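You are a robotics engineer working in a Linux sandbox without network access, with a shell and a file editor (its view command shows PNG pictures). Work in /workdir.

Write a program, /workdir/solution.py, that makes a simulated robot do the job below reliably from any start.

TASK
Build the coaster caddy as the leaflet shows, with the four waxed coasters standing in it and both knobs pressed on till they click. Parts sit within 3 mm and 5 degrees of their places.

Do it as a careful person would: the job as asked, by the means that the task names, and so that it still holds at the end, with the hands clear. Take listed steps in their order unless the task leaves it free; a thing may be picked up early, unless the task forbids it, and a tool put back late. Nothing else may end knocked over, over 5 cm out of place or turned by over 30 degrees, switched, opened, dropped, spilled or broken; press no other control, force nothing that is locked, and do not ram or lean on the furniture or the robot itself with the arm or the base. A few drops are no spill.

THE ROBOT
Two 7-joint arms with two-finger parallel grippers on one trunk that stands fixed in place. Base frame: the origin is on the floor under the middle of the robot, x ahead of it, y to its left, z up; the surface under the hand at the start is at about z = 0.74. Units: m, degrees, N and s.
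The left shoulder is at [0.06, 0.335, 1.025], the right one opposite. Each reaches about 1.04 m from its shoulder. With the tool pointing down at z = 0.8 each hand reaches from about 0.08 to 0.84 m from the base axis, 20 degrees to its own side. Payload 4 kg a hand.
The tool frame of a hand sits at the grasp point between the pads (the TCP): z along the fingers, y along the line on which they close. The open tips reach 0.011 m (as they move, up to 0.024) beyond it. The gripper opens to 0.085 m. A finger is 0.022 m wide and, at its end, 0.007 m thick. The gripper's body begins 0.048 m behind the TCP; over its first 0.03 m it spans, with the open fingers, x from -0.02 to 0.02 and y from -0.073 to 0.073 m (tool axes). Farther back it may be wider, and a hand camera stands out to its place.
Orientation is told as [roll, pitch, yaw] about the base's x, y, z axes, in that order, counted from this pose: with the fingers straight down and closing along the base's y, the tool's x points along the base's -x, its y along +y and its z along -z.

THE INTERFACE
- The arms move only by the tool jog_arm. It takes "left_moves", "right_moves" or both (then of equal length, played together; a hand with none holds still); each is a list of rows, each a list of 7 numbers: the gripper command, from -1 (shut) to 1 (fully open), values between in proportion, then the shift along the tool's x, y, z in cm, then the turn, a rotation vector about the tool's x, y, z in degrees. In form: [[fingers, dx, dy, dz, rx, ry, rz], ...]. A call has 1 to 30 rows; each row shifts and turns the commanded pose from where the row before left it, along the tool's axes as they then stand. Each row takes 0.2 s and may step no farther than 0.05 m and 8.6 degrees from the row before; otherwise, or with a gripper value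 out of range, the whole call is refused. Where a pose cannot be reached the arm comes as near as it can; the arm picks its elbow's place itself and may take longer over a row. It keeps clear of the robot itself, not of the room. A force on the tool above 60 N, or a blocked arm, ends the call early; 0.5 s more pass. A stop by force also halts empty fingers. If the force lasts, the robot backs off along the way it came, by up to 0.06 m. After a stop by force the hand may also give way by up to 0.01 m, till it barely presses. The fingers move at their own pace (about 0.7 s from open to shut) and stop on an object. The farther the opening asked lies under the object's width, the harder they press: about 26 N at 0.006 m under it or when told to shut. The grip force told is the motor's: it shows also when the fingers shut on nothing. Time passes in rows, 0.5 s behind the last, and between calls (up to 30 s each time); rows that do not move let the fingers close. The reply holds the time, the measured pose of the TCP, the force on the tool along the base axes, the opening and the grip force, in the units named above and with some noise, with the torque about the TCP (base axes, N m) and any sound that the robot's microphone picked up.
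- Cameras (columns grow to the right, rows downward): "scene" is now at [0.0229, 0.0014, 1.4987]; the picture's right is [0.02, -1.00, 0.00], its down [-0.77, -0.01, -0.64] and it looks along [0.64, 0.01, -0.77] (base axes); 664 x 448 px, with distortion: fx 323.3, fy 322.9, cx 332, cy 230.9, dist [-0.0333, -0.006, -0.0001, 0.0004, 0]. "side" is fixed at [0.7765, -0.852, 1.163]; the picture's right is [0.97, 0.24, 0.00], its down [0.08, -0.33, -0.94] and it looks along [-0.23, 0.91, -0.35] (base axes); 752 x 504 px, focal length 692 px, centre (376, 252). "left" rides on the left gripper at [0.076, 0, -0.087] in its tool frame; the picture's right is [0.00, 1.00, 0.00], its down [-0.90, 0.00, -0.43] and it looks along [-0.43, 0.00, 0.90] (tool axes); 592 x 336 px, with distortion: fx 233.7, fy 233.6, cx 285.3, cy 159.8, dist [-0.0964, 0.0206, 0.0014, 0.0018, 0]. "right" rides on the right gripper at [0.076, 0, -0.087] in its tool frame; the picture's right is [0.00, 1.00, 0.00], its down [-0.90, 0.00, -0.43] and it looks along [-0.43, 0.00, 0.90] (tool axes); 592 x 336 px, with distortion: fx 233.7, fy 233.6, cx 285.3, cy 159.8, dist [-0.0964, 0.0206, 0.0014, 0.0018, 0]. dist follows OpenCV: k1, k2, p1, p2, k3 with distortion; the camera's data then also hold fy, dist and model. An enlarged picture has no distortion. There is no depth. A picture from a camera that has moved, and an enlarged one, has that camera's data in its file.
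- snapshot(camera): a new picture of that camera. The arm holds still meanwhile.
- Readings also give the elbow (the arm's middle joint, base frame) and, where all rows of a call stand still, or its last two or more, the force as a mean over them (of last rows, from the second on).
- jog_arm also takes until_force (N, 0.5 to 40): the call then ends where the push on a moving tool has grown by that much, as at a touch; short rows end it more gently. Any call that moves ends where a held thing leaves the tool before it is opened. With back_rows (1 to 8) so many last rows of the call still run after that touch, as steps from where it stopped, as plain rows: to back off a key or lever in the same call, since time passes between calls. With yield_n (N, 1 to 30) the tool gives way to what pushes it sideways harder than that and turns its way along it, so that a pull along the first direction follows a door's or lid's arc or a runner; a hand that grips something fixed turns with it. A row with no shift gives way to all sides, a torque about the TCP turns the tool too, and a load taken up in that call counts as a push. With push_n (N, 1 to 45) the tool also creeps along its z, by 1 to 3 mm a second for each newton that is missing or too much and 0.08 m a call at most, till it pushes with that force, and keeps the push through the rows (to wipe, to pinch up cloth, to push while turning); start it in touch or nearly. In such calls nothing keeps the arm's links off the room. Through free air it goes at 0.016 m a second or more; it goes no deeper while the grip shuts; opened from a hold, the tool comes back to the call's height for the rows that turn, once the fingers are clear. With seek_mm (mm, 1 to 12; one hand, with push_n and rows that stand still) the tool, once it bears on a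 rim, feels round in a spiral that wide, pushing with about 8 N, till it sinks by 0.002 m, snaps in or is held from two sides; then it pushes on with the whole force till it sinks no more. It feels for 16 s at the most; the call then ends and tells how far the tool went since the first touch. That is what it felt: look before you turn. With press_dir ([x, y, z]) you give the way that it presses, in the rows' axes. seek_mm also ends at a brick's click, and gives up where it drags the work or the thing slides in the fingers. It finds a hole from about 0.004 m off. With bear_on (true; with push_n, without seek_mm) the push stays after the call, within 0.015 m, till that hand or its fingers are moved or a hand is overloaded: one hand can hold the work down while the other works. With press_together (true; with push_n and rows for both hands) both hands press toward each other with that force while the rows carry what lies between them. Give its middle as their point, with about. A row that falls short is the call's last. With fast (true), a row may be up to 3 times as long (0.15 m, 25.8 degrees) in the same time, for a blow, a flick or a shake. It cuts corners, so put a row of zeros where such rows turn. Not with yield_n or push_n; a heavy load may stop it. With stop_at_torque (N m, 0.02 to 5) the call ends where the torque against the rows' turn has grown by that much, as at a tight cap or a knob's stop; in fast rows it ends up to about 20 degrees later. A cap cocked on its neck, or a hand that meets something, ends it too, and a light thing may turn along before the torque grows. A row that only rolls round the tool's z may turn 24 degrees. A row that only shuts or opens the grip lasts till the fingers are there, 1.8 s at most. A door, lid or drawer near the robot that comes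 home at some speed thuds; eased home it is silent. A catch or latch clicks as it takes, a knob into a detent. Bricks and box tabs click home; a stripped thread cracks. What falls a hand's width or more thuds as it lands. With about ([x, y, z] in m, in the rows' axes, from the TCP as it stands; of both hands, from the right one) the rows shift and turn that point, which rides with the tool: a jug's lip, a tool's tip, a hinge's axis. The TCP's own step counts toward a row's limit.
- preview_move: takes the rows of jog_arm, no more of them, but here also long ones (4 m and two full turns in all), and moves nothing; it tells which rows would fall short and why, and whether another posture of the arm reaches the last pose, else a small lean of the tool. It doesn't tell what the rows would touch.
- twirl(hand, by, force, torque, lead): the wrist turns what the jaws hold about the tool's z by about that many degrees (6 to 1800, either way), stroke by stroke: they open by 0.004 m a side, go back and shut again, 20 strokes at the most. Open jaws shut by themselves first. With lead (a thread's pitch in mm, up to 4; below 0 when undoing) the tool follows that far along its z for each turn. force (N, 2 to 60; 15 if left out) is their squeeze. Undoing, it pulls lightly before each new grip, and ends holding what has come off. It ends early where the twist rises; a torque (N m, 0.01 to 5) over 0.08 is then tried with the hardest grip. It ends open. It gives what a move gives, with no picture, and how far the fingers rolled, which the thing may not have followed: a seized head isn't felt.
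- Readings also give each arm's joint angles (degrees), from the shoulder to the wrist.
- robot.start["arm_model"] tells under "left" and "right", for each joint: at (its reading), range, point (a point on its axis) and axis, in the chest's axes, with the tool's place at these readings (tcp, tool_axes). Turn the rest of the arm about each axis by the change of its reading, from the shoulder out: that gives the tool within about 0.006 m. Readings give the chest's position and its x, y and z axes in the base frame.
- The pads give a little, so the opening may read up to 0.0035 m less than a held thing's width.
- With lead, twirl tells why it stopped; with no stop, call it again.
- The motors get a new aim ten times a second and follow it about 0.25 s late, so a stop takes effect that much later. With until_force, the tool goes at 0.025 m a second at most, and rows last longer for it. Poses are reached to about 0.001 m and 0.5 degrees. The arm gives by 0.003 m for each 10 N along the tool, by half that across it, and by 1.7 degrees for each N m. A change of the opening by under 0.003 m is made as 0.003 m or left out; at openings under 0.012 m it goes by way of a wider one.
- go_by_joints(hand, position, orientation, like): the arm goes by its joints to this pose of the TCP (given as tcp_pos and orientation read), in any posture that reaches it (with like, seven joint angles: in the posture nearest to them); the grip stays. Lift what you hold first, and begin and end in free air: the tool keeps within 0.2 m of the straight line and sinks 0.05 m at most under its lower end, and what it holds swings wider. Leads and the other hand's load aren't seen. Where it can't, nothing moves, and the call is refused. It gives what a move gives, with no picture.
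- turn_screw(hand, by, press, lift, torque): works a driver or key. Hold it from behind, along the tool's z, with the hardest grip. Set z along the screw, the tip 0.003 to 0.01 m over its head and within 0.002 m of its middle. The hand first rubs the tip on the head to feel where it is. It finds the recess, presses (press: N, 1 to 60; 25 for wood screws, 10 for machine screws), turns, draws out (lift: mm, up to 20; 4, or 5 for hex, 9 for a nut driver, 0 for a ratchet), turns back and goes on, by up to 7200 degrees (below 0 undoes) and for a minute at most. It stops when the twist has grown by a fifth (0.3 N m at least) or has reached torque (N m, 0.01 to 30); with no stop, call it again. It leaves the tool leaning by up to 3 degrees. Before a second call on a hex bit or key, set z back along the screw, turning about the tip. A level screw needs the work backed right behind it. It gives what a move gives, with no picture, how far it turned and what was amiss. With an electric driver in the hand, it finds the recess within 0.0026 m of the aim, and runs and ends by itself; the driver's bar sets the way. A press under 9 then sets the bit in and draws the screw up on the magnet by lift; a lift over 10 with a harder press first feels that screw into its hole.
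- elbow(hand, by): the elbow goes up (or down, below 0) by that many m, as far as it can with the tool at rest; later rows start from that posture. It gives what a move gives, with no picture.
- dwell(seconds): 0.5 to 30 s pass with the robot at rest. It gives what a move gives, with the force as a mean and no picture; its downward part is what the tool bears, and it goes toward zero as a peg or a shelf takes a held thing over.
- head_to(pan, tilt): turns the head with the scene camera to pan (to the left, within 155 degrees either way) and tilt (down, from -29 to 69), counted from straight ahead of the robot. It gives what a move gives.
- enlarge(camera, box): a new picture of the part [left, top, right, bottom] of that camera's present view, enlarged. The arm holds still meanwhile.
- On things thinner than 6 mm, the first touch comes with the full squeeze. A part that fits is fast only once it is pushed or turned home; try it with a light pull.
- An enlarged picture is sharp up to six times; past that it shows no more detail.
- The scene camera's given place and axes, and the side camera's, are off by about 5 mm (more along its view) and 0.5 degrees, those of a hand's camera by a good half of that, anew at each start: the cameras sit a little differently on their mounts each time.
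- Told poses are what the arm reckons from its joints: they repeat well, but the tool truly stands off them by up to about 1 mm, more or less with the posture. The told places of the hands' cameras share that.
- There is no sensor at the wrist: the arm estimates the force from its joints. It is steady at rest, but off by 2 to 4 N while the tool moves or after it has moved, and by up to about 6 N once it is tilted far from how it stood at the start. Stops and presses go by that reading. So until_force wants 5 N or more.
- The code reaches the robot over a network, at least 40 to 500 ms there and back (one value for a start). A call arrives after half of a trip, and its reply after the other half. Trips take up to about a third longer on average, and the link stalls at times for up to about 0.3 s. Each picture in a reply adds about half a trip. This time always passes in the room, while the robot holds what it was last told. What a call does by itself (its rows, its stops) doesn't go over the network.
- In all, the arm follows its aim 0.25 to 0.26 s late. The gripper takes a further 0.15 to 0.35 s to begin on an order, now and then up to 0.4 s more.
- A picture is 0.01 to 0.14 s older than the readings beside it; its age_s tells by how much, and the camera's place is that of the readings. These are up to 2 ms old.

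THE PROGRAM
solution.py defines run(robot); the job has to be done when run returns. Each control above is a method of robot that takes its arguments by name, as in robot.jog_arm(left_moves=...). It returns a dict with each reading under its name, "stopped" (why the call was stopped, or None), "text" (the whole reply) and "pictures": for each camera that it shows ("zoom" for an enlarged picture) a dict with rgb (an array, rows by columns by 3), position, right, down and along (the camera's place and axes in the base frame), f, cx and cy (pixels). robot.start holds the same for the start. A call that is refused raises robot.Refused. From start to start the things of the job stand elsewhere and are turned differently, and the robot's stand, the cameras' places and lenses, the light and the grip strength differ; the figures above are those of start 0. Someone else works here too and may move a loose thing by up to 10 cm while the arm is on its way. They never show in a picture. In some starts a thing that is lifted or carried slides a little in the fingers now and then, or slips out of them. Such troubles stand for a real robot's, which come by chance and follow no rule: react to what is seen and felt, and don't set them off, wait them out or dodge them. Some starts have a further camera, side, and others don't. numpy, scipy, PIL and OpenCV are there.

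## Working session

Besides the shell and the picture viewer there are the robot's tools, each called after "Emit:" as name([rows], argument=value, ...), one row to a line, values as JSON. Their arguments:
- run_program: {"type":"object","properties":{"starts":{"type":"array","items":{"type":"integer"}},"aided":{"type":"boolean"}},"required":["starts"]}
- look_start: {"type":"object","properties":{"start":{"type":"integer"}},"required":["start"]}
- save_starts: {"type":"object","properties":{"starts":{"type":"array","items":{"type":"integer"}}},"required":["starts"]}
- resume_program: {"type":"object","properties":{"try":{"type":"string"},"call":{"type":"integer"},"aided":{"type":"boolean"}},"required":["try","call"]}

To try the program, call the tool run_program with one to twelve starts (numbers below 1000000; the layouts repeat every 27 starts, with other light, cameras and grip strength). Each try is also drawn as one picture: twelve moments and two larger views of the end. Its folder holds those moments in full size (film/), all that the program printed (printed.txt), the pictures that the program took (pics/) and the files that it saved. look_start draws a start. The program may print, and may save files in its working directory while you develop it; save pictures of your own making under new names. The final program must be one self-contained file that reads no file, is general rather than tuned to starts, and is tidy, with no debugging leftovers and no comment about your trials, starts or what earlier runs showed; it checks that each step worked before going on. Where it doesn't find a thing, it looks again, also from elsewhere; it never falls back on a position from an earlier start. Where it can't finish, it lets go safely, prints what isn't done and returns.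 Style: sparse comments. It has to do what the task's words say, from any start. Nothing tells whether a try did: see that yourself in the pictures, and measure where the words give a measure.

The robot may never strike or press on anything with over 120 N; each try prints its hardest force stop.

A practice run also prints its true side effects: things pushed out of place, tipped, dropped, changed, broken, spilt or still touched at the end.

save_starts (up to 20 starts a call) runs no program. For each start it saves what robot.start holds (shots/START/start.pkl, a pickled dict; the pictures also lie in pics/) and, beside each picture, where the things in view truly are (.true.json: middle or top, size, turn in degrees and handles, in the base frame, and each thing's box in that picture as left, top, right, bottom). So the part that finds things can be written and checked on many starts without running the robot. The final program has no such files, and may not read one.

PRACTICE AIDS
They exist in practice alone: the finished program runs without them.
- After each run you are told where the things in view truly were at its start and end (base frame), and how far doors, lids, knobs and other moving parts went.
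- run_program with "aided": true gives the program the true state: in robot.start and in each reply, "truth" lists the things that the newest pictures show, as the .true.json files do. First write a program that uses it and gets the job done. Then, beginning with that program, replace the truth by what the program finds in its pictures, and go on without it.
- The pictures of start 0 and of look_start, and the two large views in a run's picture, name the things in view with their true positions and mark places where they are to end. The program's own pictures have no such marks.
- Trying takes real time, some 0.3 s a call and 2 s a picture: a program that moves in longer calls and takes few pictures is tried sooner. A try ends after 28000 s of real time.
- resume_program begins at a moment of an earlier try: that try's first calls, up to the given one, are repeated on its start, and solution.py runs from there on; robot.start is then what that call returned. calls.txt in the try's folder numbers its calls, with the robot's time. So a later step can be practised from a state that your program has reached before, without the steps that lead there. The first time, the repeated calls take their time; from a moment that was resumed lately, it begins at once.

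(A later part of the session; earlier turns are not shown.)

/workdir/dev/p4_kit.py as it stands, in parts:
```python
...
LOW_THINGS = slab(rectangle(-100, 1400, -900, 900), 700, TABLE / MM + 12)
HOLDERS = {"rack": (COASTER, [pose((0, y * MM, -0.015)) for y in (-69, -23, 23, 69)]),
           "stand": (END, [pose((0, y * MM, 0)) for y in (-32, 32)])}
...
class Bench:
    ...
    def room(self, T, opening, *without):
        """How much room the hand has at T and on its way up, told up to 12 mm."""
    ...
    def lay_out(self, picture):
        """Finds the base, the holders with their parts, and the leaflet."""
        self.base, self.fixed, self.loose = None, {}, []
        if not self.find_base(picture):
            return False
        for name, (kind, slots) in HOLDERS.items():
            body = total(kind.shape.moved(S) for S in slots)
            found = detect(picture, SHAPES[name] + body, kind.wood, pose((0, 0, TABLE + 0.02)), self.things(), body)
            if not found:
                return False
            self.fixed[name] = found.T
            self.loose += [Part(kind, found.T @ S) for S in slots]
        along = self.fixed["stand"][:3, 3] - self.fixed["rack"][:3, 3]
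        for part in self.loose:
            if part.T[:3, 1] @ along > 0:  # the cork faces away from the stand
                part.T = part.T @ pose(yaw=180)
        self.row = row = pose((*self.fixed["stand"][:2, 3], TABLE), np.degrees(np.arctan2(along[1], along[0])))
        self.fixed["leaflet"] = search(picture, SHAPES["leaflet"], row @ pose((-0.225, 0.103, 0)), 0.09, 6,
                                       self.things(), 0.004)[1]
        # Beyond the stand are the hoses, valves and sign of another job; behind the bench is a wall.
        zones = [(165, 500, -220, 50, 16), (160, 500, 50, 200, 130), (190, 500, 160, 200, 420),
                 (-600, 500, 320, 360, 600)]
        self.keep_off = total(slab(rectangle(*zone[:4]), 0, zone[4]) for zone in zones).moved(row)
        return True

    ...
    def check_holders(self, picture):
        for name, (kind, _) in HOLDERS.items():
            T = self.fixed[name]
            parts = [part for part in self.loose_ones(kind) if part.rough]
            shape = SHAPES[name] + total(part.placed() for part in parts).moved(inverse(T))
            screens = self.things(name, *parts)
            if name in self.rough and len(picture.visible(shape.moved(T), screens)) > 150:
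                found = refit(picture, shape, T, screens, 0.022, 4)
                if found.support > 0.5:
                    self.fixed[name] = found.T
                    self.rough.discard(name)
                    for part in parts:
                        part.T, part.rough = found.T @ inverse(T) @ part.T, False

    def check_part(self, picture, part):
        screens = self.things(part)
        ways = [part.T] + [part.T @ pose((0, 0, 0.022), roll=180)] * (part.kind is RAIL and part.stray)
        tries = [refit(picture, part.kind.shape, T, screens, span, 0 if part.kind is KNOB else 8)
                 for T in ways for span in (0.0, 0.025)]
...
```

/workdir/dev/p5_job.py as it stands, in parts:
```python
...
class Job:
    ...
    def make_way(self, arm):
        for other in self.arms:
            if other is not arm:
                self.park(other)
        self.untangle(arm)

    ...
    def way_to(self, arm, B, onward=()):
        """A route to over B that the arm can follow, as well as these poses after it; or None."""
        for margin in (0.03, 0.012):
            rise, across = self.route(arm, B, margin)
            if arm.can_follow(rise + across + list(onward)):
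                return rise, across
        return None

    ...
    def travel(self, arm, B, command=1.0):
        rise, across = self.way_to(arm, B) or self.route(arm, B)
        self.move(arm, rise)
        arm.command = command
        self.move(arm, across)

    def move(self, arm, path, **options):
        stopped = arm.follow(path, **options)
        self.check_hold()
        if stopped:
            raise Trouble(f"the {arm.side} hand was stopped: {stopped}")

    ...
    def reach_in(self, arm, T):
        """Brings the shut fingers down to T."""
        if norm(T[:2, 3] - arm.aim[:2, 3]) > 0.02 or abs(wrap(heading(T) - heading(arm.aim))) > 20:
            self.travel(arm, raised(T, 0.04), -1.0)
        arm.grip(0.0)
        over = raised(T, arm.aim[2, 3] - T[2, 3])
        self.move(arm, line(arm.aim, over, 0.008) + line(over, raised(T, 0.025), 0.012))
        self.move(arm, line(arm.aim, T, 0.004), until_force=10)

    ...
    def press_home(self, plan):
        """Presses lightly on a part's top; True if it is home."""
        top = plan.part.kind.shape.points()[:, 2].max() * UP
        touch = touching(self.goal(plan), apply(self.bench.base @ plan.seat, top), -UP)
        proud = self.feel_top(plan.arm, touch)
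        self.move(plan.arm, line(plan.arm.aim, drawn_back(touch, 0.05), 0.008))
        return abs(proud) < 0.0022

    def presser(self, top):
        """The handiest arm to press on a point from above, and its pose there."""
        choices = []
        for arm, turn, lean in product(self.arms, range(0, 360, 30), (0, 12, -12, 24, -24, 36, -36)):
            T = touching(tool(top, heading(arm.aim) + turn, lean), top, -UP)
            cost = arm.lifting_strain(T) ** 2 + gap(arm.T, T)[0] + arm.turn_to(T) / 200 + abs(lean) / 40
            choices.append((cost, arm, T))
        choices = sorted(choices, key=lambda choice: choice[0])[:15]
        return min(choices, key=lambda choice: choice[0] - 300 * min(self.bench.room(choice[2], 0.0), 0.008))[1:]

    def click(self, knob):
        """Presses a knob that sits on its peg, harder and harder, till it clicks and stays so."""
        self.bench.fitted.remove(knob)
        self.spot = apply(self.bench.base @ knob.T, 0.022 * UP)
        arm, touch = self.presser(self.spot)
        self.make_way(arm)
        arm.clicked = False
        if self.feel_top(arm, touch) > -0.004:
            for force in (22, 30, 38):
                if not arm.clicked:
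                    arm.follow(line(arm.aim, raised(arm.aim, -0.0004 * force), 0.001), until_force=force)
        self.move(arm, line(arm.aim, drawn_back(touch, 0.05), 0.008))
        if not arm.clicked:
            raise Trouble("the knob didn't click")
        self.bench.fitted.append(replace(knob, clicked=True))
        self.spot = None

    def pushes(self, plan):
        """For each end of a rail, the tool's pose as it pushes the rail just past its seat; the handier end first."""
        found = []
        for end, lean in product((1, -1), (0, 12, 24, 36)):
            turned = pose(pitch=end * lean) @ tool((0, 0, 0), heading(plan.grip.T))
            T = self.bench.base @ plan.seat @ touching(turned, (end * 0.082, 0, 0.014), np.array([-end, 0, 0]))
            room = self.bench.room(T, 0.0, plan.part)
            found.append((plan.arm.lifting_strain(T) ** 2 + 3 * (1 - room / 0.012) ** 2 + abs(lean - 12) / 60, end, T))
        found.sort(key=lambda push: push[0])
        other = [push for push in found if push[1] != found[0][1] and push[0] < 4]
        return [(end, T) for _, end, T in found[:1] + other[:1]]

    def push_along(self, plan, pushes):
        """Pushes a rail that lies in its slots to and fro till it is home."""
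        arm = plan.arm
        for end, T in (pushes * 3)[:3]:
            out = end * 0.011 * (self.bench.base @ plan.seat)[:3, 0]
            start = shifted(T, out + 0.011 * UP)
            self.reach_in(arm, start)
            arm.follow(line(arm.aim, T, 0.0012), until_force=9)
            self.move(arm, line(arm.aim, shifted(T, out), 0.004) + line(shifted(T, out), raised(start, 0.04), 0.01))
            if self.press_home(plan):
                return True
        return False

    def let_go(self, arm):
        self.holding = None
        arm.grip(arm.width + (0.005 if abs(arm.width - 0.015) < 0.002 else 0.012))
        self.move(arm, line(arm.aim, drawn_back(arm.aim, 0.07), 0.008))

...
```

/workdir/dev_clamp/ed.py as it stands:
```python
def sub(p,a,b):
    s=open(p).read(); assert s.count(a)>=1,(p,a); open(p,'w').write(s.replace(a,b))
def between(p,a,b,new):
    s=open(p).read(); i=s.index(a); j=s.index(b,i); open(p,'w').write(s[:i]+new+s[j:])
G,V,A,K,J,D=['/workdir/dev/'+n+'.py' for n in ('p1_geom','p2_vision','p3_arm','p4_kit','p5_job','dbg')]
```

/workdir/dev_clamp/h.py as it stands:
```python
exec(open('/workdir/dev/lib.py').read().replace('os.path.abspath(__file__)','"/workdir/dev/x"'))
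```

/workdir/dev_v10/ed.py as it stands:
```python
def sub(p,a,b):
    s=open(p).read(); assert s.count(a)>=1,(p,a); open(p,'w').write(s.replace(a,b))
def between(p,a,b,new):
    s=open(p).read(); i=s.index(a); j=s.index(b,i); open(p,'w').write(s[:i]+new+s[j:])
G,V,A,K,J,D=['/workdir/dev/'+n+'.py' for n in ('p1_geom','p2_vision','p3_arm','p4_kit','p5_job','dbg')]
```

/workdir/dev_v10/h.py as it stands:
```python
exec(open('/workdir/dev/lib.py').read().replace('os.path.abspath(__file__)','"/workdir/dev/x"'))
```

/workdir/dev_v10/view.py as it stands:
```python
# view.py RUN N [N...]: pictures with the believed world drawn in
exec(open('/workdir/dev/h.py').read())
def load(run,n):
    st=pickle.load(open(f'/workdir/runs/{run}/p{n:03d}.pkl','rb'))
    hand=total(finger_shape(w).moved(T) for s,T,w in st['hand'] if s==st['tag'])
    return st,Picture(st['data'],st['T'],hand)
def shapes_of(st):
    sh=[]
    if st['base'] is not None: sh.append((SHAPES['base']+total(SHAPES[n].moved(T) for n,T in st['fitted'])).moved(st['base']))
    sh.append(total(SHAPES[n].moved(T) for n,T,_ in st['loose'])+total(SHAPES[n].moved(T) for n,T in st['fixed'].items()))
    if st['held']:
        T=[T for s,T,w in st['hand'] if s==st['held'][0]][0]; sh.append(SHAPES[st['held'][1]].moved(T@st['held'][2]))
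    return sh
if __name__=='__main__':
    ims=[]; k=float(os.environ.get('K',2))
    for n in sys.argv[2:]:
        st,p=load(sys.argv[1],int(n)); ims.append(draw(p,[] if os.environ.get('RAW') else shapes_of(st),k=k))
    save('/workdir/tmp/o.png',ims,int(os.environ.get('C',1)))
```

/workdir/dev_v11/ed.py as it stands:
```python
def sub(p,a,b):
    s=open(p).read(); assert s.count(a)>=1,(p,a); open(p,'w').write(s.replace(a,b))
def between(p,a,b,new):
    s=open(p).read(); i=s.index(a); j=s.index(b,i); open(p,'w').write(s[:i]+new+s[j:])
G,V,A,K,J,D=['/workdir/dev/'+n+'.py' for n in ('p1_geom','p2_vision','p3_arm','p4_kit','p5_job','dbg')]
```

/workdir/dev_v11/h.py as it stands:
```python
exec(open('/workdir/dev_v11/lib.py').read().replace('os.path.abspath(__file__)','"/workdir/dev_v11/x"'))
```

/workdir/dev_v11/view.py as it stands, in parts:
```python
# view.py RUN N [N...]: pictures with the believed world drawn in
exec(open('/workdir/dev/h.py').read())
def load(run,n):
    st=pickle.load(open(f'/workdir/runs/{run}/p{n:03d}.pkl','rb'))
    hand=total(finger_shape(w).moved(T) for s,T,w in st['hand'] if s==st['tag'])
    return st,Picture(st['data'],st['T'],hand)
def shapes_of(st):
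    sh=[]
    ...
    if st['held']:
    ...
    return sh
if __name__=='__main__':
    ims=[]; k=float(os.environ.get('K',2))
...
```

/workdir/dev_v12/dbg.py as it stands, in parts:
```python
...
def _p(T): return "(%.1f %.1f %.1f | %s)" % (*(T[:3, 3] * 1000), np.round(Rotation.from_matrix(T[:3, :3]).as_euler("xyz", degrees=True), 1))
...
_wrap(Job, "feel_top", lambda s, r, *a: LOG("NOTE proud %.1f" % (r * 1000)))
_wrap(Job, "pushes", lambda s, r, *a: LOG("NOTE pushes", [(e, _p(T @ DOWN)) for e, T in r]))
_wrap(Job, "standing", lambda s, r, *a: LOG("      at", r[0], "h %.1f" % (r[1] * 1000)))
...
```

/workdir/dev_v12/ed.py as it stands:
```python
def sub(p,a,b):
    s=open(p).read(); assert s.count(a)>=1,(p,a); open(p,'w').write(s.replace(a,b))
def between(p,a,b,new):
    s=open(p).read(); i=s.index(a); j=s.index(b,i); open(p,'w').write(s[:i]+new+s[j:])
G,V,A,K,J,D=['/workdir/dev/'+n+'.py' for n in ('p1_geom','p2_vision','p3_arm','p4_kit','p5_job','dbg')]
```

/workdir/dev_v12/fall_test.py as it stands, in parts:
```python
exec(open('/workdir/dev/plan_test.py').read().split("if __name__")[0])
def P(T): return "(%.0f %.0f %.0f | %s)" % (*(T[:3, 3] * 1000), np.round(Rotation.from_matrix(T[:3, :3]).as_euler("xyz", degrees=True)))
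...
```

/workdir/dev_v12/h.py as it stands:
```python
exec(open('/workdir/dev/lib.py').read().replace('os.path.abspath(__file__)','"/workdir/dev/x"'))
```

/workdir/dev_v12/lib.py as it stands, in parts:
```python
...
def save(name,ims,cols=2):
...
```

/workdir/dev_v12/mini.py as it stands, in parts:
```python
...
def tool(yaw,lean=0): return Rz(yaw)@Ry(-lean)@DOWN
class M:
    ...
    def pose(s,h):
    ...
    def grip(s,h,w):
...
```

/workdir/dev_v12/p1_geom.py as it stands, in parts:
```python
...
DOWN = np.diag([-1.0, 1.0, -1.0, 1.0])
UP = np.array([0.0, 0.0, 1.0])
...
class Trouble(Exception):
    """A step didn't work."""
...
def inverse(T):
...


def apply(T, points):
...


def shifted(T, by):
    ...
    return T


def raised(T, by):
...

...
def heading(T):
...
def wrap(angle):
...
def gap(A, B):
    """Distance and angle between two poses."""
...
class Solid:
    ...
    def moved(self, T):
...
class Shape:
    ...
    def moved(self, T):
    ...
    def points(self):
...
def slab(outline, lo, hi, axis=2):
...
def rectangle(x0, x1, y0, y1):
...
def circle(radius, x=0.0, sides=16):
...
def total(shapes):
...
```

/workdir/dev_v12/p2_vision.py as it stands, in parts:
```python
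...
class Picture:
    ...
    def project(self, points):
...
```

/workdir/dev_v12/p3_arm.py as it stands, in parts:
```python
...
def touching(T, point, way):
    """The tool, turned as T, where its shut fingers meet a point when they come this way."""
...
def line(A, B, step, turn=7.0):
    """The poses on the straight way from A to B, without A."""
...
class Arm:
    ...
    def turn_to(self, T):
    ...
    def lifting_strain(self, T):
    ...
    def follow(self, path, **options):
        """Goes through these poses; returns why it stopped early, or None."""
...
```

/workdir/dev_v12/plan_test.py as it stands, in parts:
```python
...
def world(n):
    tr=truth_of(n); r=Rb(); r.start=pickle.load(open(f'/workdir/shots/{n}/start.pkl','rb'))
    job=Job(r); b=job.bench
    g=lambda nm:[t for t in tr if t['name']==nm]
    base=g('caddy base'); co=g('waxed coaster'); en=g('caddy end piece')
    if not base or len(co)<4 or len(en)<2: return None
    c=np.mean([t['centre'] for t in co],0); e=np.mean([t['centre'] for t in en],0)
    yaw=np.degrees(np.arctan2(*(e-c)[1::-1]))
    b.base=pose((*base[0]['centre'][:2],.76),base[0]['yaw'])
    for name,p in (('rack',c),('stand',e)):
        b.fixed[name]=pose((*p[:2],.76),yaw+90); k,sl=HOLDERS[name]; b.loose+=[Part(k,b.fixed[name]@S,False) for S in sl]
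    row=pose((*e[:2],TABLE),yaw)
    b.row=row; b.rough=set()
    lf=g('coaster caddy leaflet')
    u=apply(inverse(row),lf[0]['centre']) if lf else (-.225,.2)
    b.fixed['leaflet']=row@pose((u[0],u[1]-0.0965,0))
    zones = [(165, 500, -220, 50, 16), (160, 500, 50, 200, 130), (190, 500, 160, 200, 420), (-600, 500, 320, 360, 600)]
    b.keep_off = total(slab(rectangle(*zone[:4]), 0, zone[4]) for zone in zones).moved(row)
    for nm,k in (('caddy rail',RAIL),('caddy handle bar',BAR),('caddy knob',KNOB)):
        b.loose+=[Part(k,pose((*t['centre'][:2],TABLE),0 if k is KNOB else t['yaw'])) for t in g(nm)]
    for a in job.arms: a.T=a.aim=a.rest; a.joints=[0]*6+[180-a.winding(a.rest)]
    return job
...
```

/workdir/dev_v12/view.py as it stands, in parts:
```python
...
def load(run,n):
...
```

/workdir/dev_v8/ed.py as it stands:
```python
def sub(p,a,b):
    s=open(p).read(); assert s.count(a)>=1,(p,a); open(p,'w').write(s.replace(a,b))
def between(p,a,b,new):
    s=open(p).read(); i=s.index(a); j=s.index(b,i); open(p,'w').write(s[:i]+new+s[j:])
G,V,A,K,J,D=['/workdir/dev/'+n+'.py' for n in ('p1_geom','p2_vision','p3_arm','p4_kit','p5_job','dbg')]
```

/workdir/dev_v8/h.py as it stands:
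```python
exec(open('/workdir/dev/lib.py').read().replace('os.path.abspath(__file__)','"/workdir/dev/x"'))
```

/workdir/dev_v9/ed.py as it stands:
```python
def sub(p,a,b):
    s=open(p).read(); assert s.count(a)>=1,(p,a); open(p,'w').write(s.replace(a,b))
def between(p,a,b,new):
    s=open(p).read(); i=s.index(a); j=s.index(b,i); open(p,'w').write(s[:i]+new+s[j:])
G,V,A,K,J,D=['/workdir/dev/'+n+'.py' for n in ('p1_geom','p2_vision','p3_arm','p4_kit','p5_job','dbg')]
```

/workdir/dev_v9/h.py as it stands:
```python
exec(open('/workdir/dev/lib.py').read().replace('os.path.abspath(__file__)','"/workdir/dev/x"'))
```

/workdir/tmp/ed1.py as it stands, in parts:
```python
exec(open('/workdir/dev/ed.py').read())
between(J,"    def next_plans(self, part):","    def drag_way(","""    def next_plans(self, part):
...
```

```bash
cd /workdir && python3 - <<'E'
exec(open('/workdir/dev/ed.py').read())
between(J,'''    def presser(self, top):''','''    def click(self, knob):''','''    def handiest(self, choices):
        """Of some costs, arms and poses for the shut fingers, the cheapest arm and pose that can be got to."""
        ranked = sorted(choices, key=lambda choice: choice[0])[:8]
        return next(((arm, T) for _, arm, T in ranked if self.way_to(arm, raised(T, 0.04), [T])), None)

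    def presser(self, top):
        """The handiest arm to press on a point from above, and its pose there."""
        choices = []
        for arm, turn, lean in product(self.arms, range(0, 360, 30), (0, 12, -12, 24, -24, 36, -36)):
            T = touching(tool(top, heading(arm.aim) + turn, lean), top, -UP)
            cost = arm.lifting_strain(T) ** 2 + gap(arm.T, T)[0] + arm.turn_to(T) / 200 + abs(lean) / 40
            choices.append((cost, arm, T))
        choices = sorted(choices, key=lambda choice: choice[0])[:15]
        found = self.handiest((cost - 300 * min(self.bench.room(T, 0.0), 0.008), arm, T) for cost, arm, T in choices)
        return found or choices[0][1:]

''')
between(J,'''    def pushes(self, plan):''','''    def let_go(self, arm):''','''    def pushes(self, plan):
        """The ends of a rail, the handier first, each with an arm and its pose as it pushes the rail past its seat."""
        choices = {1: [], -1: []}
        for end, lean, turn in product(choices, (0, 12, 24, 36), (0, 180)):
            turned = pose(pitch=end * lean) @ tool((0, 0, 0), heading(plan.grip.T) + turn)
            T = self.bench.base @ plan.seat @ touching(turned, (end * 0.082, 0, 0.014), np.array([-end, 0, 0]))
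            cost = 3 * (1 - self.bench.room(T, 0.0, plan.part) / 0.012) ** 2 + abs(lean - 12) / 60 + turn / 180
            choices[end] += [(cost + arm.lifting_strain(T) ** 2 + (arm is not plan.arm), arm, T) for arm in self.arms]
        for limit in (4.5, np.inf):
            ends = sorted(choices, key=lambda end: min(cost for cost, _, _ in choices[end]))
            found = [(end, self.handiest(choice for choice in choices[end] if choice[0] < limit)) for end in ends]
            if any(push for _, push in found):
                return [(end, *push) for end, push in found if push]
        raise Trouble("the rail's ends can't be reached")

    def push_along(self, plan, pushes):
        """Pushes a rail that lies in its slots to and fro till it is home."""
        for end, arm, T in (pushes * 3)[:3]:
            out = end * 0.011 * (self.bench.base @ plan.seat)[:3, 0]
            start = shifted(T, out + 0.011 * UP)
            self.reach_in(arm, start)
            arm.follow(line(arm.aim, T, 0.0012), until_force=9)
            self.move(arm, line(arm.aim, shifted(T, out), 0.004) + line(shifted(T, out), raised(start, 0.04), 0.01))
            if self.press_home(plan):
                return True
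        return False

''')
sub(J,'''abs(wrap(heading(T) - heading(arm.aim))) > 20:
            self.travel(arm, raised(T, 0.04), -1.0)''','''abs(wrap(heading(T) - heading(arm.aim))) > 20:
            self.make_way(arm)
            self.travel(arm, raised(T, 0.04), -1.0)''')
sub(J,'''        arm, touch = self.presser(self.spot)
        self.make_way(arm)
''','''        arm, touch = self.presser(self.spot)
''')
sub(D,'''[(e, _p(T @ DOWN)) for e, T in r]''','''[(e, a.side, _p(T @ DOWN)) for e, a, T in r]''')
E
grep -n "TROUBLE" runs/068_start217/log.txt | cut -c1-150; awk '/PLAN knob/{c++} c>=2' runs/068_start217/log.txt | grep -v preview | cut -c1-260 | head -75
```

```text
83: 179 TROUBLE the end piece slid in the fingers
108: 225 TROUBLE the end piece slipped out
380: 655 TROUBLE the coaster slid in the fingers
449: 769 TROUBLE the coaster slipped out
751:1249 TROUBLE the right hand was stopped: stopped in row 27 (right hand): the force on the tool changed by as much as was asked; the commanded pose
1241 PLAN knob Grip right cost 2.36 part (500.6 -405.5 740.0 | [ 0.  0. -0.]) grip (0.0 0.0 28.0 | [  0.   0. -90.]) rock 0 seat (66.0 0.0 144.0 | [  0.   0. -30.]) 0
1242   #527 t1020 r 1  [0.5115, -0.1244, 0.9801] [-0.7, -0.2, -91.8] F [-1.7, 0.2, -0.7] w 0.0 J [  9  31 -25  80  13  73  53]  
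1243   #528 t1022 r 9  [0.4996, -0.4059, 0.9195] [-0.1, 0.0, -90.2] F [-2.9, -2.1, -0.4] w 0.0853 J [-26  28 -23  97  13  58  88]  
1245   #530 snapshot right
1245     fit check_part sup 1.00 m 0.86 n 24 chg [-0.57  0.25 -0.53 -0.06  0.    0.  ] (500.1 -405.2 739.5 | [-0.1  0.  -0. ])
1245     fit check_part sup 1.00 m 0.86 n 24 chg [-0.57  0.25 -0.53 -0.06  0.    0.  ] (500.1 -405.2 739.5 | [-0.1  0.  -0. ])
1246   #531 t1026 r 4  [0.5, -0.406, 0.9182] [-0.1, -0.2, -90.3] F [-2.3, -1.9, 0.0] w 0.0357 J [-26  28 -23  97  13  57  88]  
1249   #532 t1032 r 27 {'until_force': 10} [0.4988, -0.4067, 0.8004] [0.1, -0.2, -90.3] F [-5.1, -0.3, 2.0] w 0.0357 J [-22  39 -18 105  19  39  83] STOP stopped in row 27 (right hand): F
1249 TROUBLE the right hand was stopped: stopped in row 27 (right hand): the force on the tool changed by as much as was asked; the commanded pose now lies on the row's line, as far along as the tool got
1251   #535 t1035 r 7  [0.4993, -0.4057, 0.9231] [-0.1, -0.2, -90.3] F [-2.4, -1.9, -1.5] w 0.0357 J [-26  28 -24  97  13  58  88]  
1252   #536 t1036 r 6  [0.5081, -0.3511, 0.8457] [0.1, -30.2, -99.0] F [-2.2, 0.7, -1.0] w 0.0853 J [10 42 -9 96 37 64 41]  
1254   #538 snapshot right
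1256   #541 t1040 r 1  [0.5081, -0.3509, 0.846] [0.2, -30.1, -99.0] F [-1.5, 0.0, -0.8] w 0.0853 J [10 41 -9 96 37 63 41]  
1259   #542 t1046 r 27  [0.4533, -0.4565, 0.9167] [-14.7, -13.1, 91.9] F [-2.2, -1.3, -0.1] w 0.0853 J [-23  20  12 113 -32  47 -34]  
1260   #543 t1048 r 6  [0.4377, -0.4832, 0.9246] [-0.2, -30.0, 51.4] F [-1.9, 0.7, -1.2] w 0.0853 J [-31  24  18 111 -44  60 -54]  
1262   #545 snapshot right
1263   #548 t1050 r 1  [0.4378, -0.483, 0.9246] [-0.2, -30.0, 51.6] F [-1.9, 0.7, -1.0] w 0.0853 J [-31  24  18 111 -44  60 -53]  
1266   #549 t1056 r 27  [0.4662, -0.4171, 0.9144] [10.5, 9.4, -125.4] F [-1.8, -0.5, -0.2] w 0.0853 J [-27  17 -13 117  -2  34  70]  
1268   #550 t1060 r 13  [0.4779, -0.3872, 0.8576] [-0.1, -14.8, -38.4] F [-3.4, -0.6, -0.9] w 0.0853 J [-17  26 -20 119  38  30 109]  
1270   #552 snapshot right
1272   #555 t1063 r 1  [0.4777, -0.3874, 0.8576] [0.0, -14.8, -38.6] F [-3.4, -0.6, -0.9] w 0.0853 J [-16  26 -20 119  37  30 109]  
1275   #556 t1069 r 26  [0.5006, -0.405, 0.9199] [0.2, 0.1, 141.3] F [-2.2, -1.3, -1.1] w 0.0853 J [  0  26  13  98  -7  57 -23]  
1276   #558 snapshot right
1276     fit check_base sup 0.70 m 0.53 n 399 chg [-0.37  5.23  0.51 -0.05 -0.37  0.49] (513.8 -51.2 760.5 | [-0.1 -0.4  0.5])
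1277     fit check_base sup 0.84 m 0.64 n 309 chg [-2.2  -2.58 -0.45  0.02  0.34 -0.06] (511.6 -53.8 759.6 | [ 0.   0.3 -0.1])
1281   locate score 0.39 match 0.70 n 102 (499.4 -403.3 741.7 | [   2.2    0.3 -120.6])
1281 LOCATED knob True loose [('(499.0 -403.1 740.0 | [   0.     0.  -113.6])', array([ 499. , -403.1,  751. ]))] fitted 10
1281       truth []
1281 STATE at call 558
1296 PLAN knob Grip right cost 2.26 part (499.0 -403.1 740.0 | [   0.     0.  -113.6]) grip (0.0 0.0 28.0 | [   0.    0. -150.]) rock 0 seat (66.0 0.0 144.0 | [   0.    0. -150.]) 0
1296   #561 t1085 r 1  [0.5004, -0.4053, 0.9202] [0.1, 0.2, 141.4] F [-2.4, -1.2, -0.7] w 0.0853 J [ -1  26  13  98  -7  57 -22]  
1298   #562 t1087 r 7  [0.4993, -0.4021, 0.9179] [-0.2, 0.1, 96.2] F [-2.3, -1.2, 0.4] w 0.0853 J [  7  27  24  99 -13  57 -62]  
1299   #564 snapshot right
1299     fit check_base sup 0.76 m 0.57 n 262 chg [ 1.5   0.46  0.87  0.07  0.01 -0.83] (513.2 -53.3 760.9 | [ 0.1  0.  -0.8])
1299     fit check_part sup 1.00 m 0.88 n 24 chg [ 0.07  1.28 -0.46  0.05 -0.01  0.  ] (499.1 -401.8 739.5 | [ 0. -0. -0.])
1300     fit check_part sup 1.00 m 0.89 n 24 chg [ 0.05 -0.7  -0.48  0.05 -0.01  0.  ] (499.1 -401.8 739.5 | [ 0. -0. -0.])
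1301   #565 t1090 r 4  [0.4995, -0.4017, 0.9176] [0.2, 0.1, 96.3] F [-3.2, -0.9, 0.3] w 0.036 J [  7  27  24  98 -13  57 -62]  
1304   #566 t1096 r 27 {'until_force': 10} [0.4992, -0.4017, 0.7833] [0.2, 0.0, 96.3] F [-1.2, -1.2, 0.3] w 0.036 J [  3  40  19 106 -20  37 -56]  
1305   #567 t1098 r 3 {'until_force': 10} [0.4989, -0.402, 0.7672] [0.3, 0.1, 96.3] F [-2.0, -1.3, 0.8] w 0.036 J [  3  42  18 107 -21  35 -56]  
1306   #568 t1099 r 2  [0.4988, -0.4019, 0.7677] [0.2, 0.1, 96.3] F [-1.8, -1.3, 0.7] w 0.0201 J [  3  42  18 107 -21  35 -56]  
1308   #570 snapshot right
1313   #571 t1107 r 27  [0.4311, -0.3145, 0.8051] [-0.1, 0.0, 135.0] F [-2.4, -1.0, -0.4] w 0.0201 J [  9  31   9 120 -10  30 -38]  
1317   #572 t1113 r 27  [0.3836, -0.0417, 0.8262] [-0.2, 0.0, 147.3] F [-2.0, -0.5, -1.5] w 0.0201 J [ 49  33  11 107  -9  40 -66]  
1319   #573 t1117 r 15  [0.5159, 0.012, 0.9653] [0.1, 0.1, 147.3] F [-1.9, -0.8, -1.1] w 0.0201 J [ 43  39  13  65  -8  76 -64]  
1320   #574 t1118 r 1 {'until_force': 9} [0.516, 0.0129, 0.9663] [0.0, 0.2, 147.4] F [-1.2, -0.7, -0.8] w 0.0201 J [ 43  39  13  65  -8  76 -64]  
1322   #576 snapshot right
1322     held [ 1 ] weight 7.76
1322     fit sight sup 0.25 m 0.23 n 16 chg [ 0.   -0.16  0.    0.02  0.   -0.  ] (516.1 12.8 966.2 | [-180.    -0.2  -32.6])
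1322     fit check_base sup 0.89 m 0.68 n 649 chg [ 1.48 -1.74 -0.83  0.05 -0.21  0.81] (514.6 -55.1 759.2 | [ 0.  -0.2  0.8])
1324   #577 t1122 r 10 {'until_force': 7} [0.5163, 0.0111, 0.9444] [0.1, 0.2, 148.4] F [-2.2, -1.1, 0.7] w 0.0201 J [ 43  40  12  68  -8  73 -63]  
1324       at [-0.36 -0.03] h 12.7
1326   #578 t1125 r 17 {'until_force': 7} [0.5162, 0.0114, 0.9406] [0.1, 0.2, 148.4] F [-2.9, -1.1, -0.7] w 0.0201 J [ 43  40  12  68  -8  72 -63] STOP stopped in row 11 (right hand): F
1326       at [-0.68  0.02] h 8.9
1329   #579 t1128 r 16 {'until_force': 7} [0.5173, 0.0106, 0.9416] [0.1, 0.2, 148.4] F [-2.0, -0.9, -0.4] w 0.0201 J [ 43  40  12  68  -8  73 -63] STOP stopped in row 10 (right hand): F
1329       at [0.55 0.61] h 9.9
1332   #580 t1132 r 17 {'until_force': 7} [0.516, 0.0096, 0.9337] [0.1, 0.2, 148.4] F [-1.4, -0.8, 0.5] w 0.0201 J [ 43  40  12  69  -8  71 -63] STOP stopped in row 16 (right hand): F
1332       at [ 0.81 -1.01] h 2.0
1334   #581 t1133 r 2  [0.516, 0.0095, 0.9336] [0.1, 0.2, 148.4] F [-1.3, -0.7, -0.4] w 0.032 J [ 43  40  12  69  -8  71 -63]  
1335   #582 t1136 r 9  [0.5163, 0.0087, 1.0039] [0.0, 0.2, 148.3] F [-2.2, -0.3, -1.1] w 0.032 J [ 42  38  12  61  -7  82 -63]  
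1336   #583 t1137 r 2  [0.5163, 0.0089, 1.0037] [0.1, 0.2, 148.4] F [-2.2, -0.3, -1.0] w 0.0 J [ 42  38  12  61  -7  82 -63]  
1337   #584 t1139 r 3  [0.5167, 0.0104, 0.9816] [0.1, 0.2, 148.4] F [-0.4, -1.2, -0.1] w 0.0 J [ 43  38  12  63  -8  79 -63]  
1338   #585 t1141 r 7 {'until_force': 10} [0.5166, 0.011, 0.9575] [0.1, 0.2, 148.4] F [-1.6, -1.3, 0.1] w 0.0 J [ 43  39  12  66  -8  75 -63]  
1340   #586 t1144 r 12 {'until_force': 7} [0.5171, 0.0113, 0.9513] [0.1, 0.2, 148.4] F [-1.8, -1.3, 1.0] w 0.0 J [ 43  40  12  67  -8  74 -63] STOP stopped in row 11 (right hand): F
1340 NOTE proud 1.3
1343   #587 t1146 r 9 {'until_force': 22} [0.5176, 0.0117, 0.9508] [-0.5, 0.0, 148.4] F [-1.9, -1.5, 13.1] w 0.0 J [ 42  40  12  67  -8  73 -63]  
1346   #588 t1149 r 13 {'until_force': 30} [0.5178, 0.0136, 0.9496] [-1.0, 0.1, 148.5] F [-4.0, -0.4, 26.9] w 0.0 J [ 42  39  12  68  -8  73 -63]  heard: snap
1347   #589 t1151 r 7  [0.5161, 0.0085, 0.9814] [0.7, -0.1, 148.4] F [-1.9, -1.6, -1.7] w 0.0 J [ 42  39  12  63  -7  80 -63]  
1348   #591 t1152 r 1  [0.5161, 0.0085, 0.985] [0.7, -0.1, 148.4] F [-1.6, -2.2, -1.8] w 0.0 J [ 42  39  12  62  -7  80 -63]  
1351   #592 t1158 r 26  [0.1279, -0.7481, 1.0829] [-0.2, 0.0, -130.0] F [-2.5, 0.3, -0.8] w 0.0853 J [-47  19  49  83 -14  85 145]  
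1351 end
```

```bash
cd /workdir && K=1.2 C=2 python3 dev/view.py 068_start217 530 538 545 552 558 564 2>&1 | tail -2; grep -n "PLAN knob" runs/068_start217/log.txt | cut -c1-200; python3 - <<'E'
exec(open('/workdir/dev/h.py').read())
st=pickle.load(open('/workdir/runs/068_start217/p530.pkl','rb'))
print(st['row'].round(3)); print({k:v[:3,3].round(3) for k,v in st['fixed'].items()})
E
```

```text
701:1179 PLAN knob Grip right cost 1.84 part (383.8 -263.6 740.0 | [0. 0. 0.]) grip (0.0 0.0 28.0 | [   0.    0. -120.]) rock 0 seat (-66.0 0.0 144.0 | [  0.   0. -60.]) 0
742:1241 PLAN knob Grip right cost 2.36 part (500.6 -405.5 740.0 | [ 0.  0. -0.]) grip (0.0 0.0 28.0 | [  0.   0. -90.]) rock 0 seat (66.0 0.0 144.0 | [  0.   0. -30.]) 0
781:1296 PLAN knob Grip right cost 2.26 part (499.0 -403.1 740.0 | [   0.     0.  -113.6]) grip (0.0 0.0 28.0 | [   0.    0. -150.]) rock 0 seat (66.0 0.0 144.0 | [   0.    0. -150.]) 0
[[ 0.    1.    0.    0.48]
 [-1.    0.   -0.   -0.27]
 [-0.    0.    1.    0.74]
 [ 0.    0.    0.    1.  ]]
{'rack': array([0.48, 0.18, 0.76]), 'stand': array([ 0.49, -0.26,  0.76]), 'leaflet': array([ 0.59, -0.02,  0.74])}
```

View /workdir/tmp/o.png

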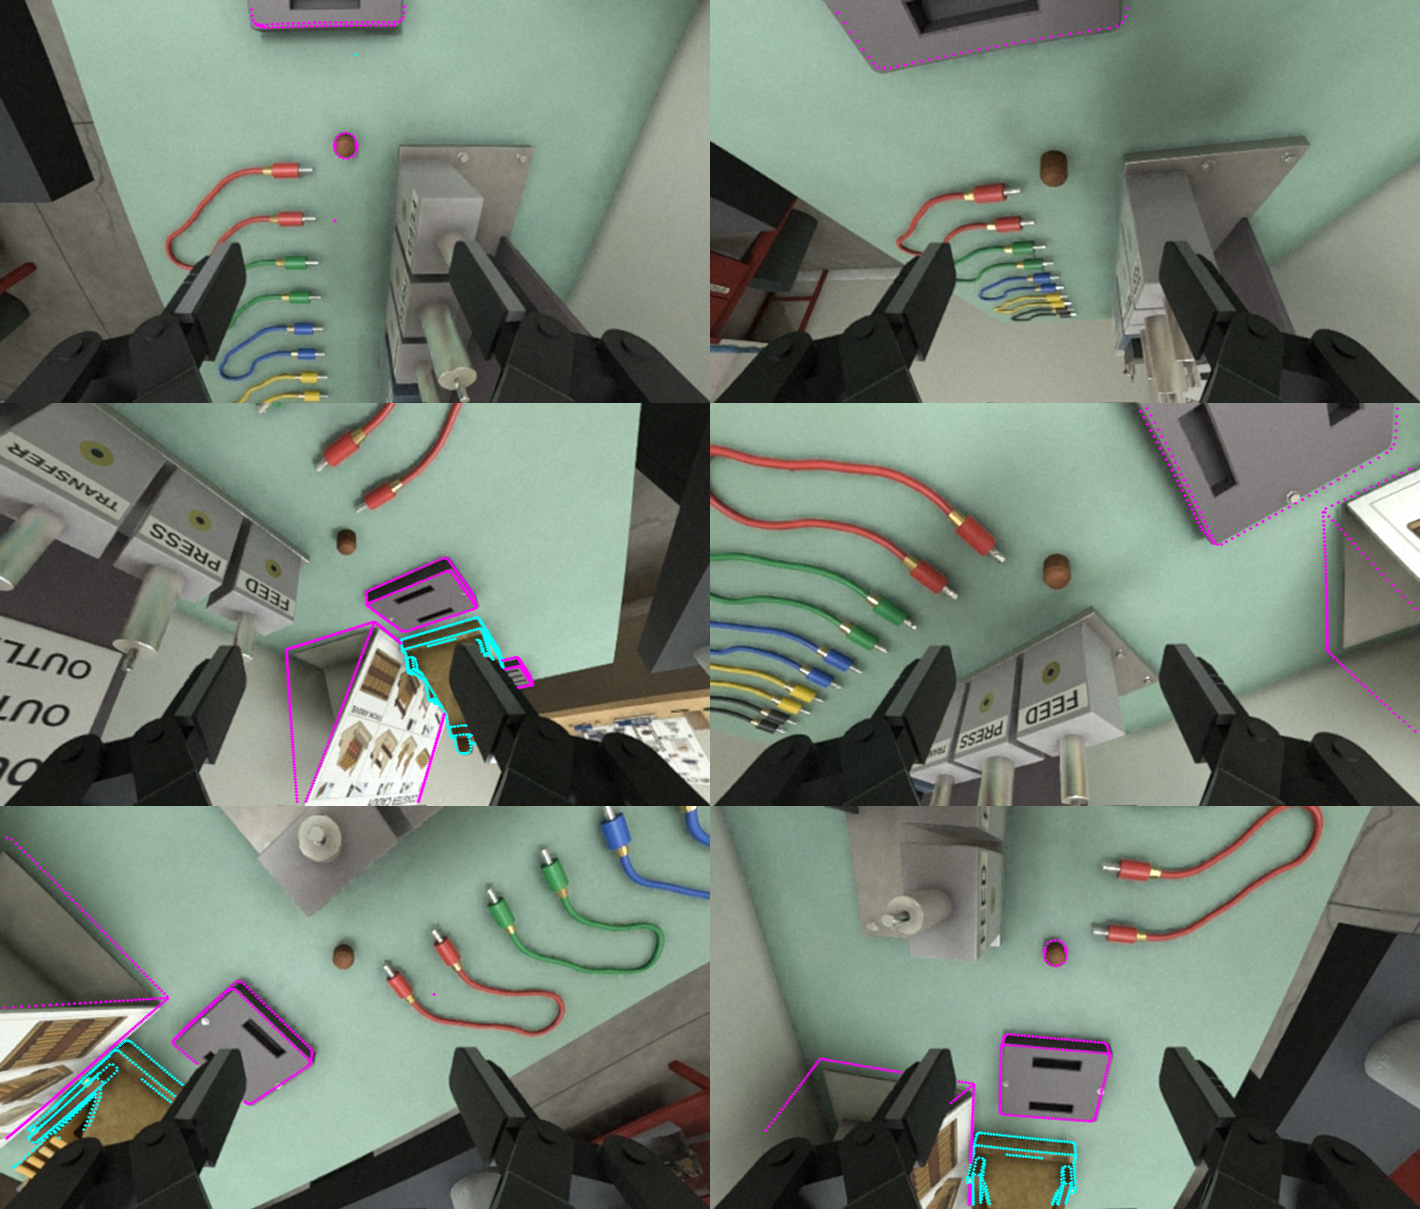

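```bash
cd /workdir && cat dev/view.py; cat > tmp/zone.py <<'E'
exec(open('/workdir/dev/h.py').read())
run=sys.argv[1]; ims=[]
for n in sys.argv[2:]:
    st=pickle.load(open(f'/workdir/runs/{run}/p{int(n):03d}.pkl','rb'))
    pic=Picture(st['data'],st['T'])
    im=cv2.resize(np.ascontiguousarray(st['data']['rgb']),None,fx=1.2,fy=1.2)
    row=st['row'].copy(); row2=row.copy(); row2[:2,3]=st['fixed']['stand'][:2,3]
    zones = [(165, 500, -220, 50, 16), (160, 500, 50, 200, 130), (190, 500, 160, 200, 420)]
    for R,col in ((row,(255,0,0)),(row2,(0,0,255))):
        sh=total(slab(rectangle(*z[:4]),0,z[4]) for z in zones).moved(R)
        P=sh.points(); P=P[apply(inverse(st['T']),P)[:,2]>0.03]
        for p in pic.project(P)*1.2:
            if abs(p).max()<3000: cv2.circle(im,(int(p[0]),int(p[1])),1,col,-1)
    ims.append(im)
while len(ims)%2: ims.append(ims[0]*0)
from PIL import Image
Image.fromarray(np.vstack([np.hstack(ims[i:i+2]) for i in range(0,len(ims),2)])).save('/workdir/tmp/o.png')
E
python3 tmp/zone.py 068_start217 530 538 545 552 558 564
```

```text
# view.py RUN N [N...]: pictures with the believed world drawn in
exec(open('/workdir/dev/h.py').read())
def load(run,n):
    st=pickle.load(open(f'/workdir/runs/{run}/p{n:03d}.pkl','rb'))
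    hand=total(finger_shape(w).moved(T) for s,T,w in st['hand'] if s==st['tag'])
    return st,Picture(st['data'],st['T'],hand)
def shapes_of(st):
    sh=[]
    if st['base'] is not None: sh.append((SHAPES['base']+total(SHAPES[n].moved(T) for n,T in st['fitted'])).moved(st['base']))
    sh.append(total(SHAPES[n].moved(T) for n,T,_ in st['loose'])+total(SHAPES[n].moved(T) for n,T in st['fixed'].items()))
    if st['held']:
        T=[T for s,T,w in st['hand'] if s==st['held'][0]][0]; sh.append(SHAPES[st['held'][1]].moved(T@st['held'][2]))
    return sh
if __name__=='__main__':
    ims=[]; k=float(os.environ.get('K',2))
    for n in sys.argv[2:]:
        st,p=load(sys.argv[1],int(n)); ims.append(draw(p,[] if os.environ.get('RAW') else shapes_of(st),k=k))
    save('/workdir/tmp/o.png',ims,int(os.environ.get('C',1)))
```

View /workdir/tmp/o.png

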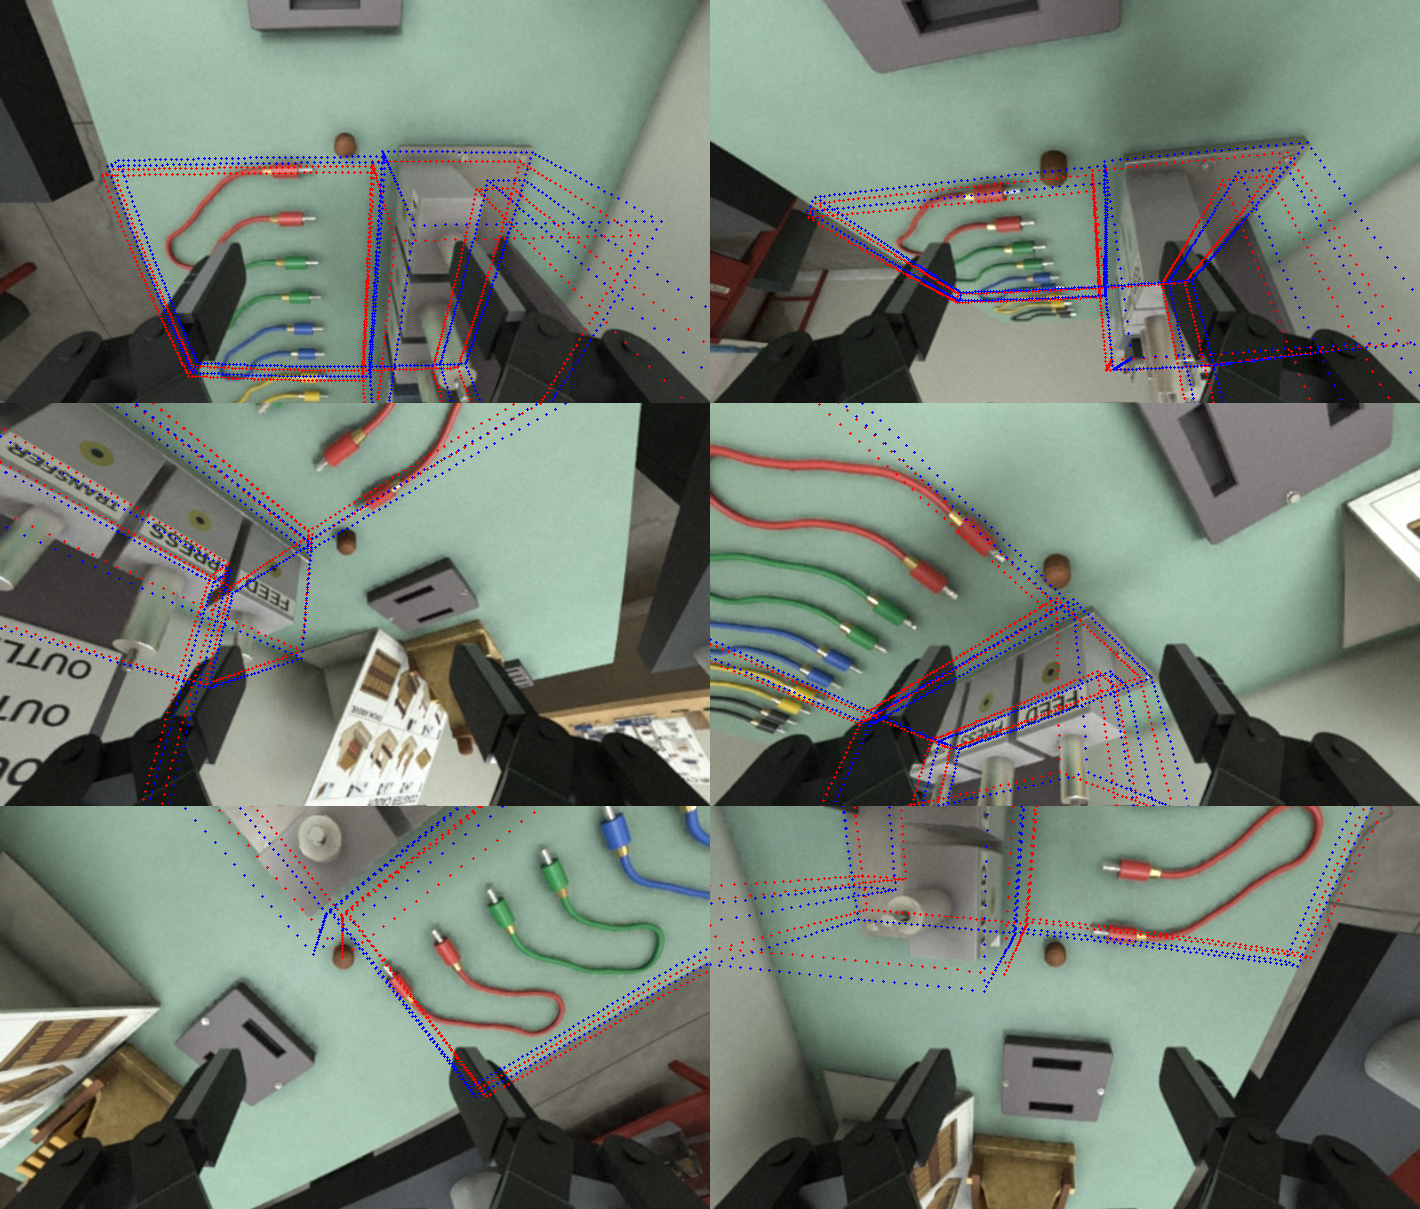

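```bash
cd /workdir && cat > tmp/tri.py <<'E'
exec(open('/workdir/dev/h.py').read())
from scipy.optimize import least_squares
def P(n):
    st=pickle.load(open(f'/workdir/runs/068_start217/p{n:03d}.pkl','rb')); return st,Picture(st['data'],st['T'])
st,_=P(530); row=st['row'].copy(); row[:2,3]=st['fixed']['stand'][:2,3]; print(row[:3,3],st['row'][:3,3])
def tri(name,obs):
    pics=[(P(n)[1],np.array(p)/1.2) for n,p in obs]
    r=least_squares(lambda x:np.concatenate([pic.project(x[None])[0]-p for pic,p in pics]),[0.56,-0.43,0.82])
    print(name,(apply(inverse(row),r.x)*1000).round(),r.fun.round(1))
tri('block corner',[(552,(1088-710,700-403)),(564,(978-710,958-806)),(530,(419,197))])
tri('cyl top',[(564,(903-710,917-806)),(558,(319,838-806)),(552,(1075-710,800-403))])
tri('pin',[(564,(889-710,921-806)),(558,(316,835-806))])
tri('press pin',[(530,(464,399)),(545,(128,669-403))])
tri('plate corner',[(530,(399,146)),(538,(1124-710,156)),(552,(1093-710,607-403))])
E
python3 tmp/tri.py
```

```text
[ 0.49 -0.25  0.74] [ 0.48 -0.26  0.74]
block corner [163.  63.  85.] [ 0.7  1.9  0.7 -1.9 -0.7 -2.4]
cyl top [194.  87. 132.] [ 0.7 -0.8 -0.9  0.1  0.   0.5]
pin [194.  86. 145.] [ 0.1  0.1  0.  -0.1]
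press pin [268.  87. 164.] [-0.4 -0.9 -0.6  0.8]
plate corner [151.  64.   4.] [-0.3 -1.5  0.6  0.2 -1.2  0.4]
```

```bash
cd /workdir && python3 - <<'E'
exec(open('/workdir/dev/ed.py').read())
sub(K,'''        # Beyond the stand are the hoses, valves and sign of another job; behind the bench is a wall.
        zones = [(165, 500, -220, 50, 16), (160, 500, 50, 200, 130), (190, 500, 160, 200, 420),
                 (-600, 500, 320, 360, 600)]
        self.keep_off = total(slab(rectangle(*zone[:4]), 0, zone[4]) for zone in zones).moved(row)
''','''        self.keep_off = KEEP_OFF.moved(row)
''')
sub(K,'''HOLDERS = {"rack"''','''# Along the row, from the stand: the hoses, valves, cylinders and sign of another job, and the wall behind the bench.
KEEP_OFF = total(slab(rectangle(*zone[:4]), 0, zone[4]) for zone in (
    (165, 500, -220, 0, 16), (152, 500, 50, 200, 100), (172, 500, 65, 200, 180), (190, 500, 160, 200, 420),
    (-600, 500, 320, 360, 600)))
HOLDERS = {"rack"''')
sub(K,'''                    for part in parts:
                        part.T, part.rough = found.T @ inverse(T) @ part.T, False
''','''                    for part in parts:
                        part.T, part.rough = found.T @ inverse(T) @ part.T, False
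                    if name == "stand":  # the head's picture had the same error round about
                        by = pose((found.T - T)[:3, 3] * (1, 1, 0))
                        self.row, self.fixed["leaflet"] = by @ self.row, by @ self.fixed["leaflet"]
                        self.keep_off = KEEP_OFF.moved(self.row)
''')
s=open('/workdir/dev/plan_test.py').read()
i=s.index('    zones = ['); j=s.index('    for nm,k in')
open('/workdir/dev/plan_test.py','w').write(s[:i]+'    b.keep_off = KEEP_OFF.moved(row)\n'+s[j:])
E
(python3 dev/plan_test.py $(seq 0 2 26) > tmp/pa.txt 2>&1 &  python3 dev/plan_test.py $(seq 1 2 25) > tmp/pb.txt 2>&1; wait); sort -n tmp/pa.txt tmp/pb.txt | sed 's/\[[^]]*\]//g'
```

```text
Still running in the background as job /tmp/bash_jobs.1000/ffbae00bc37e (pid 17729).
```

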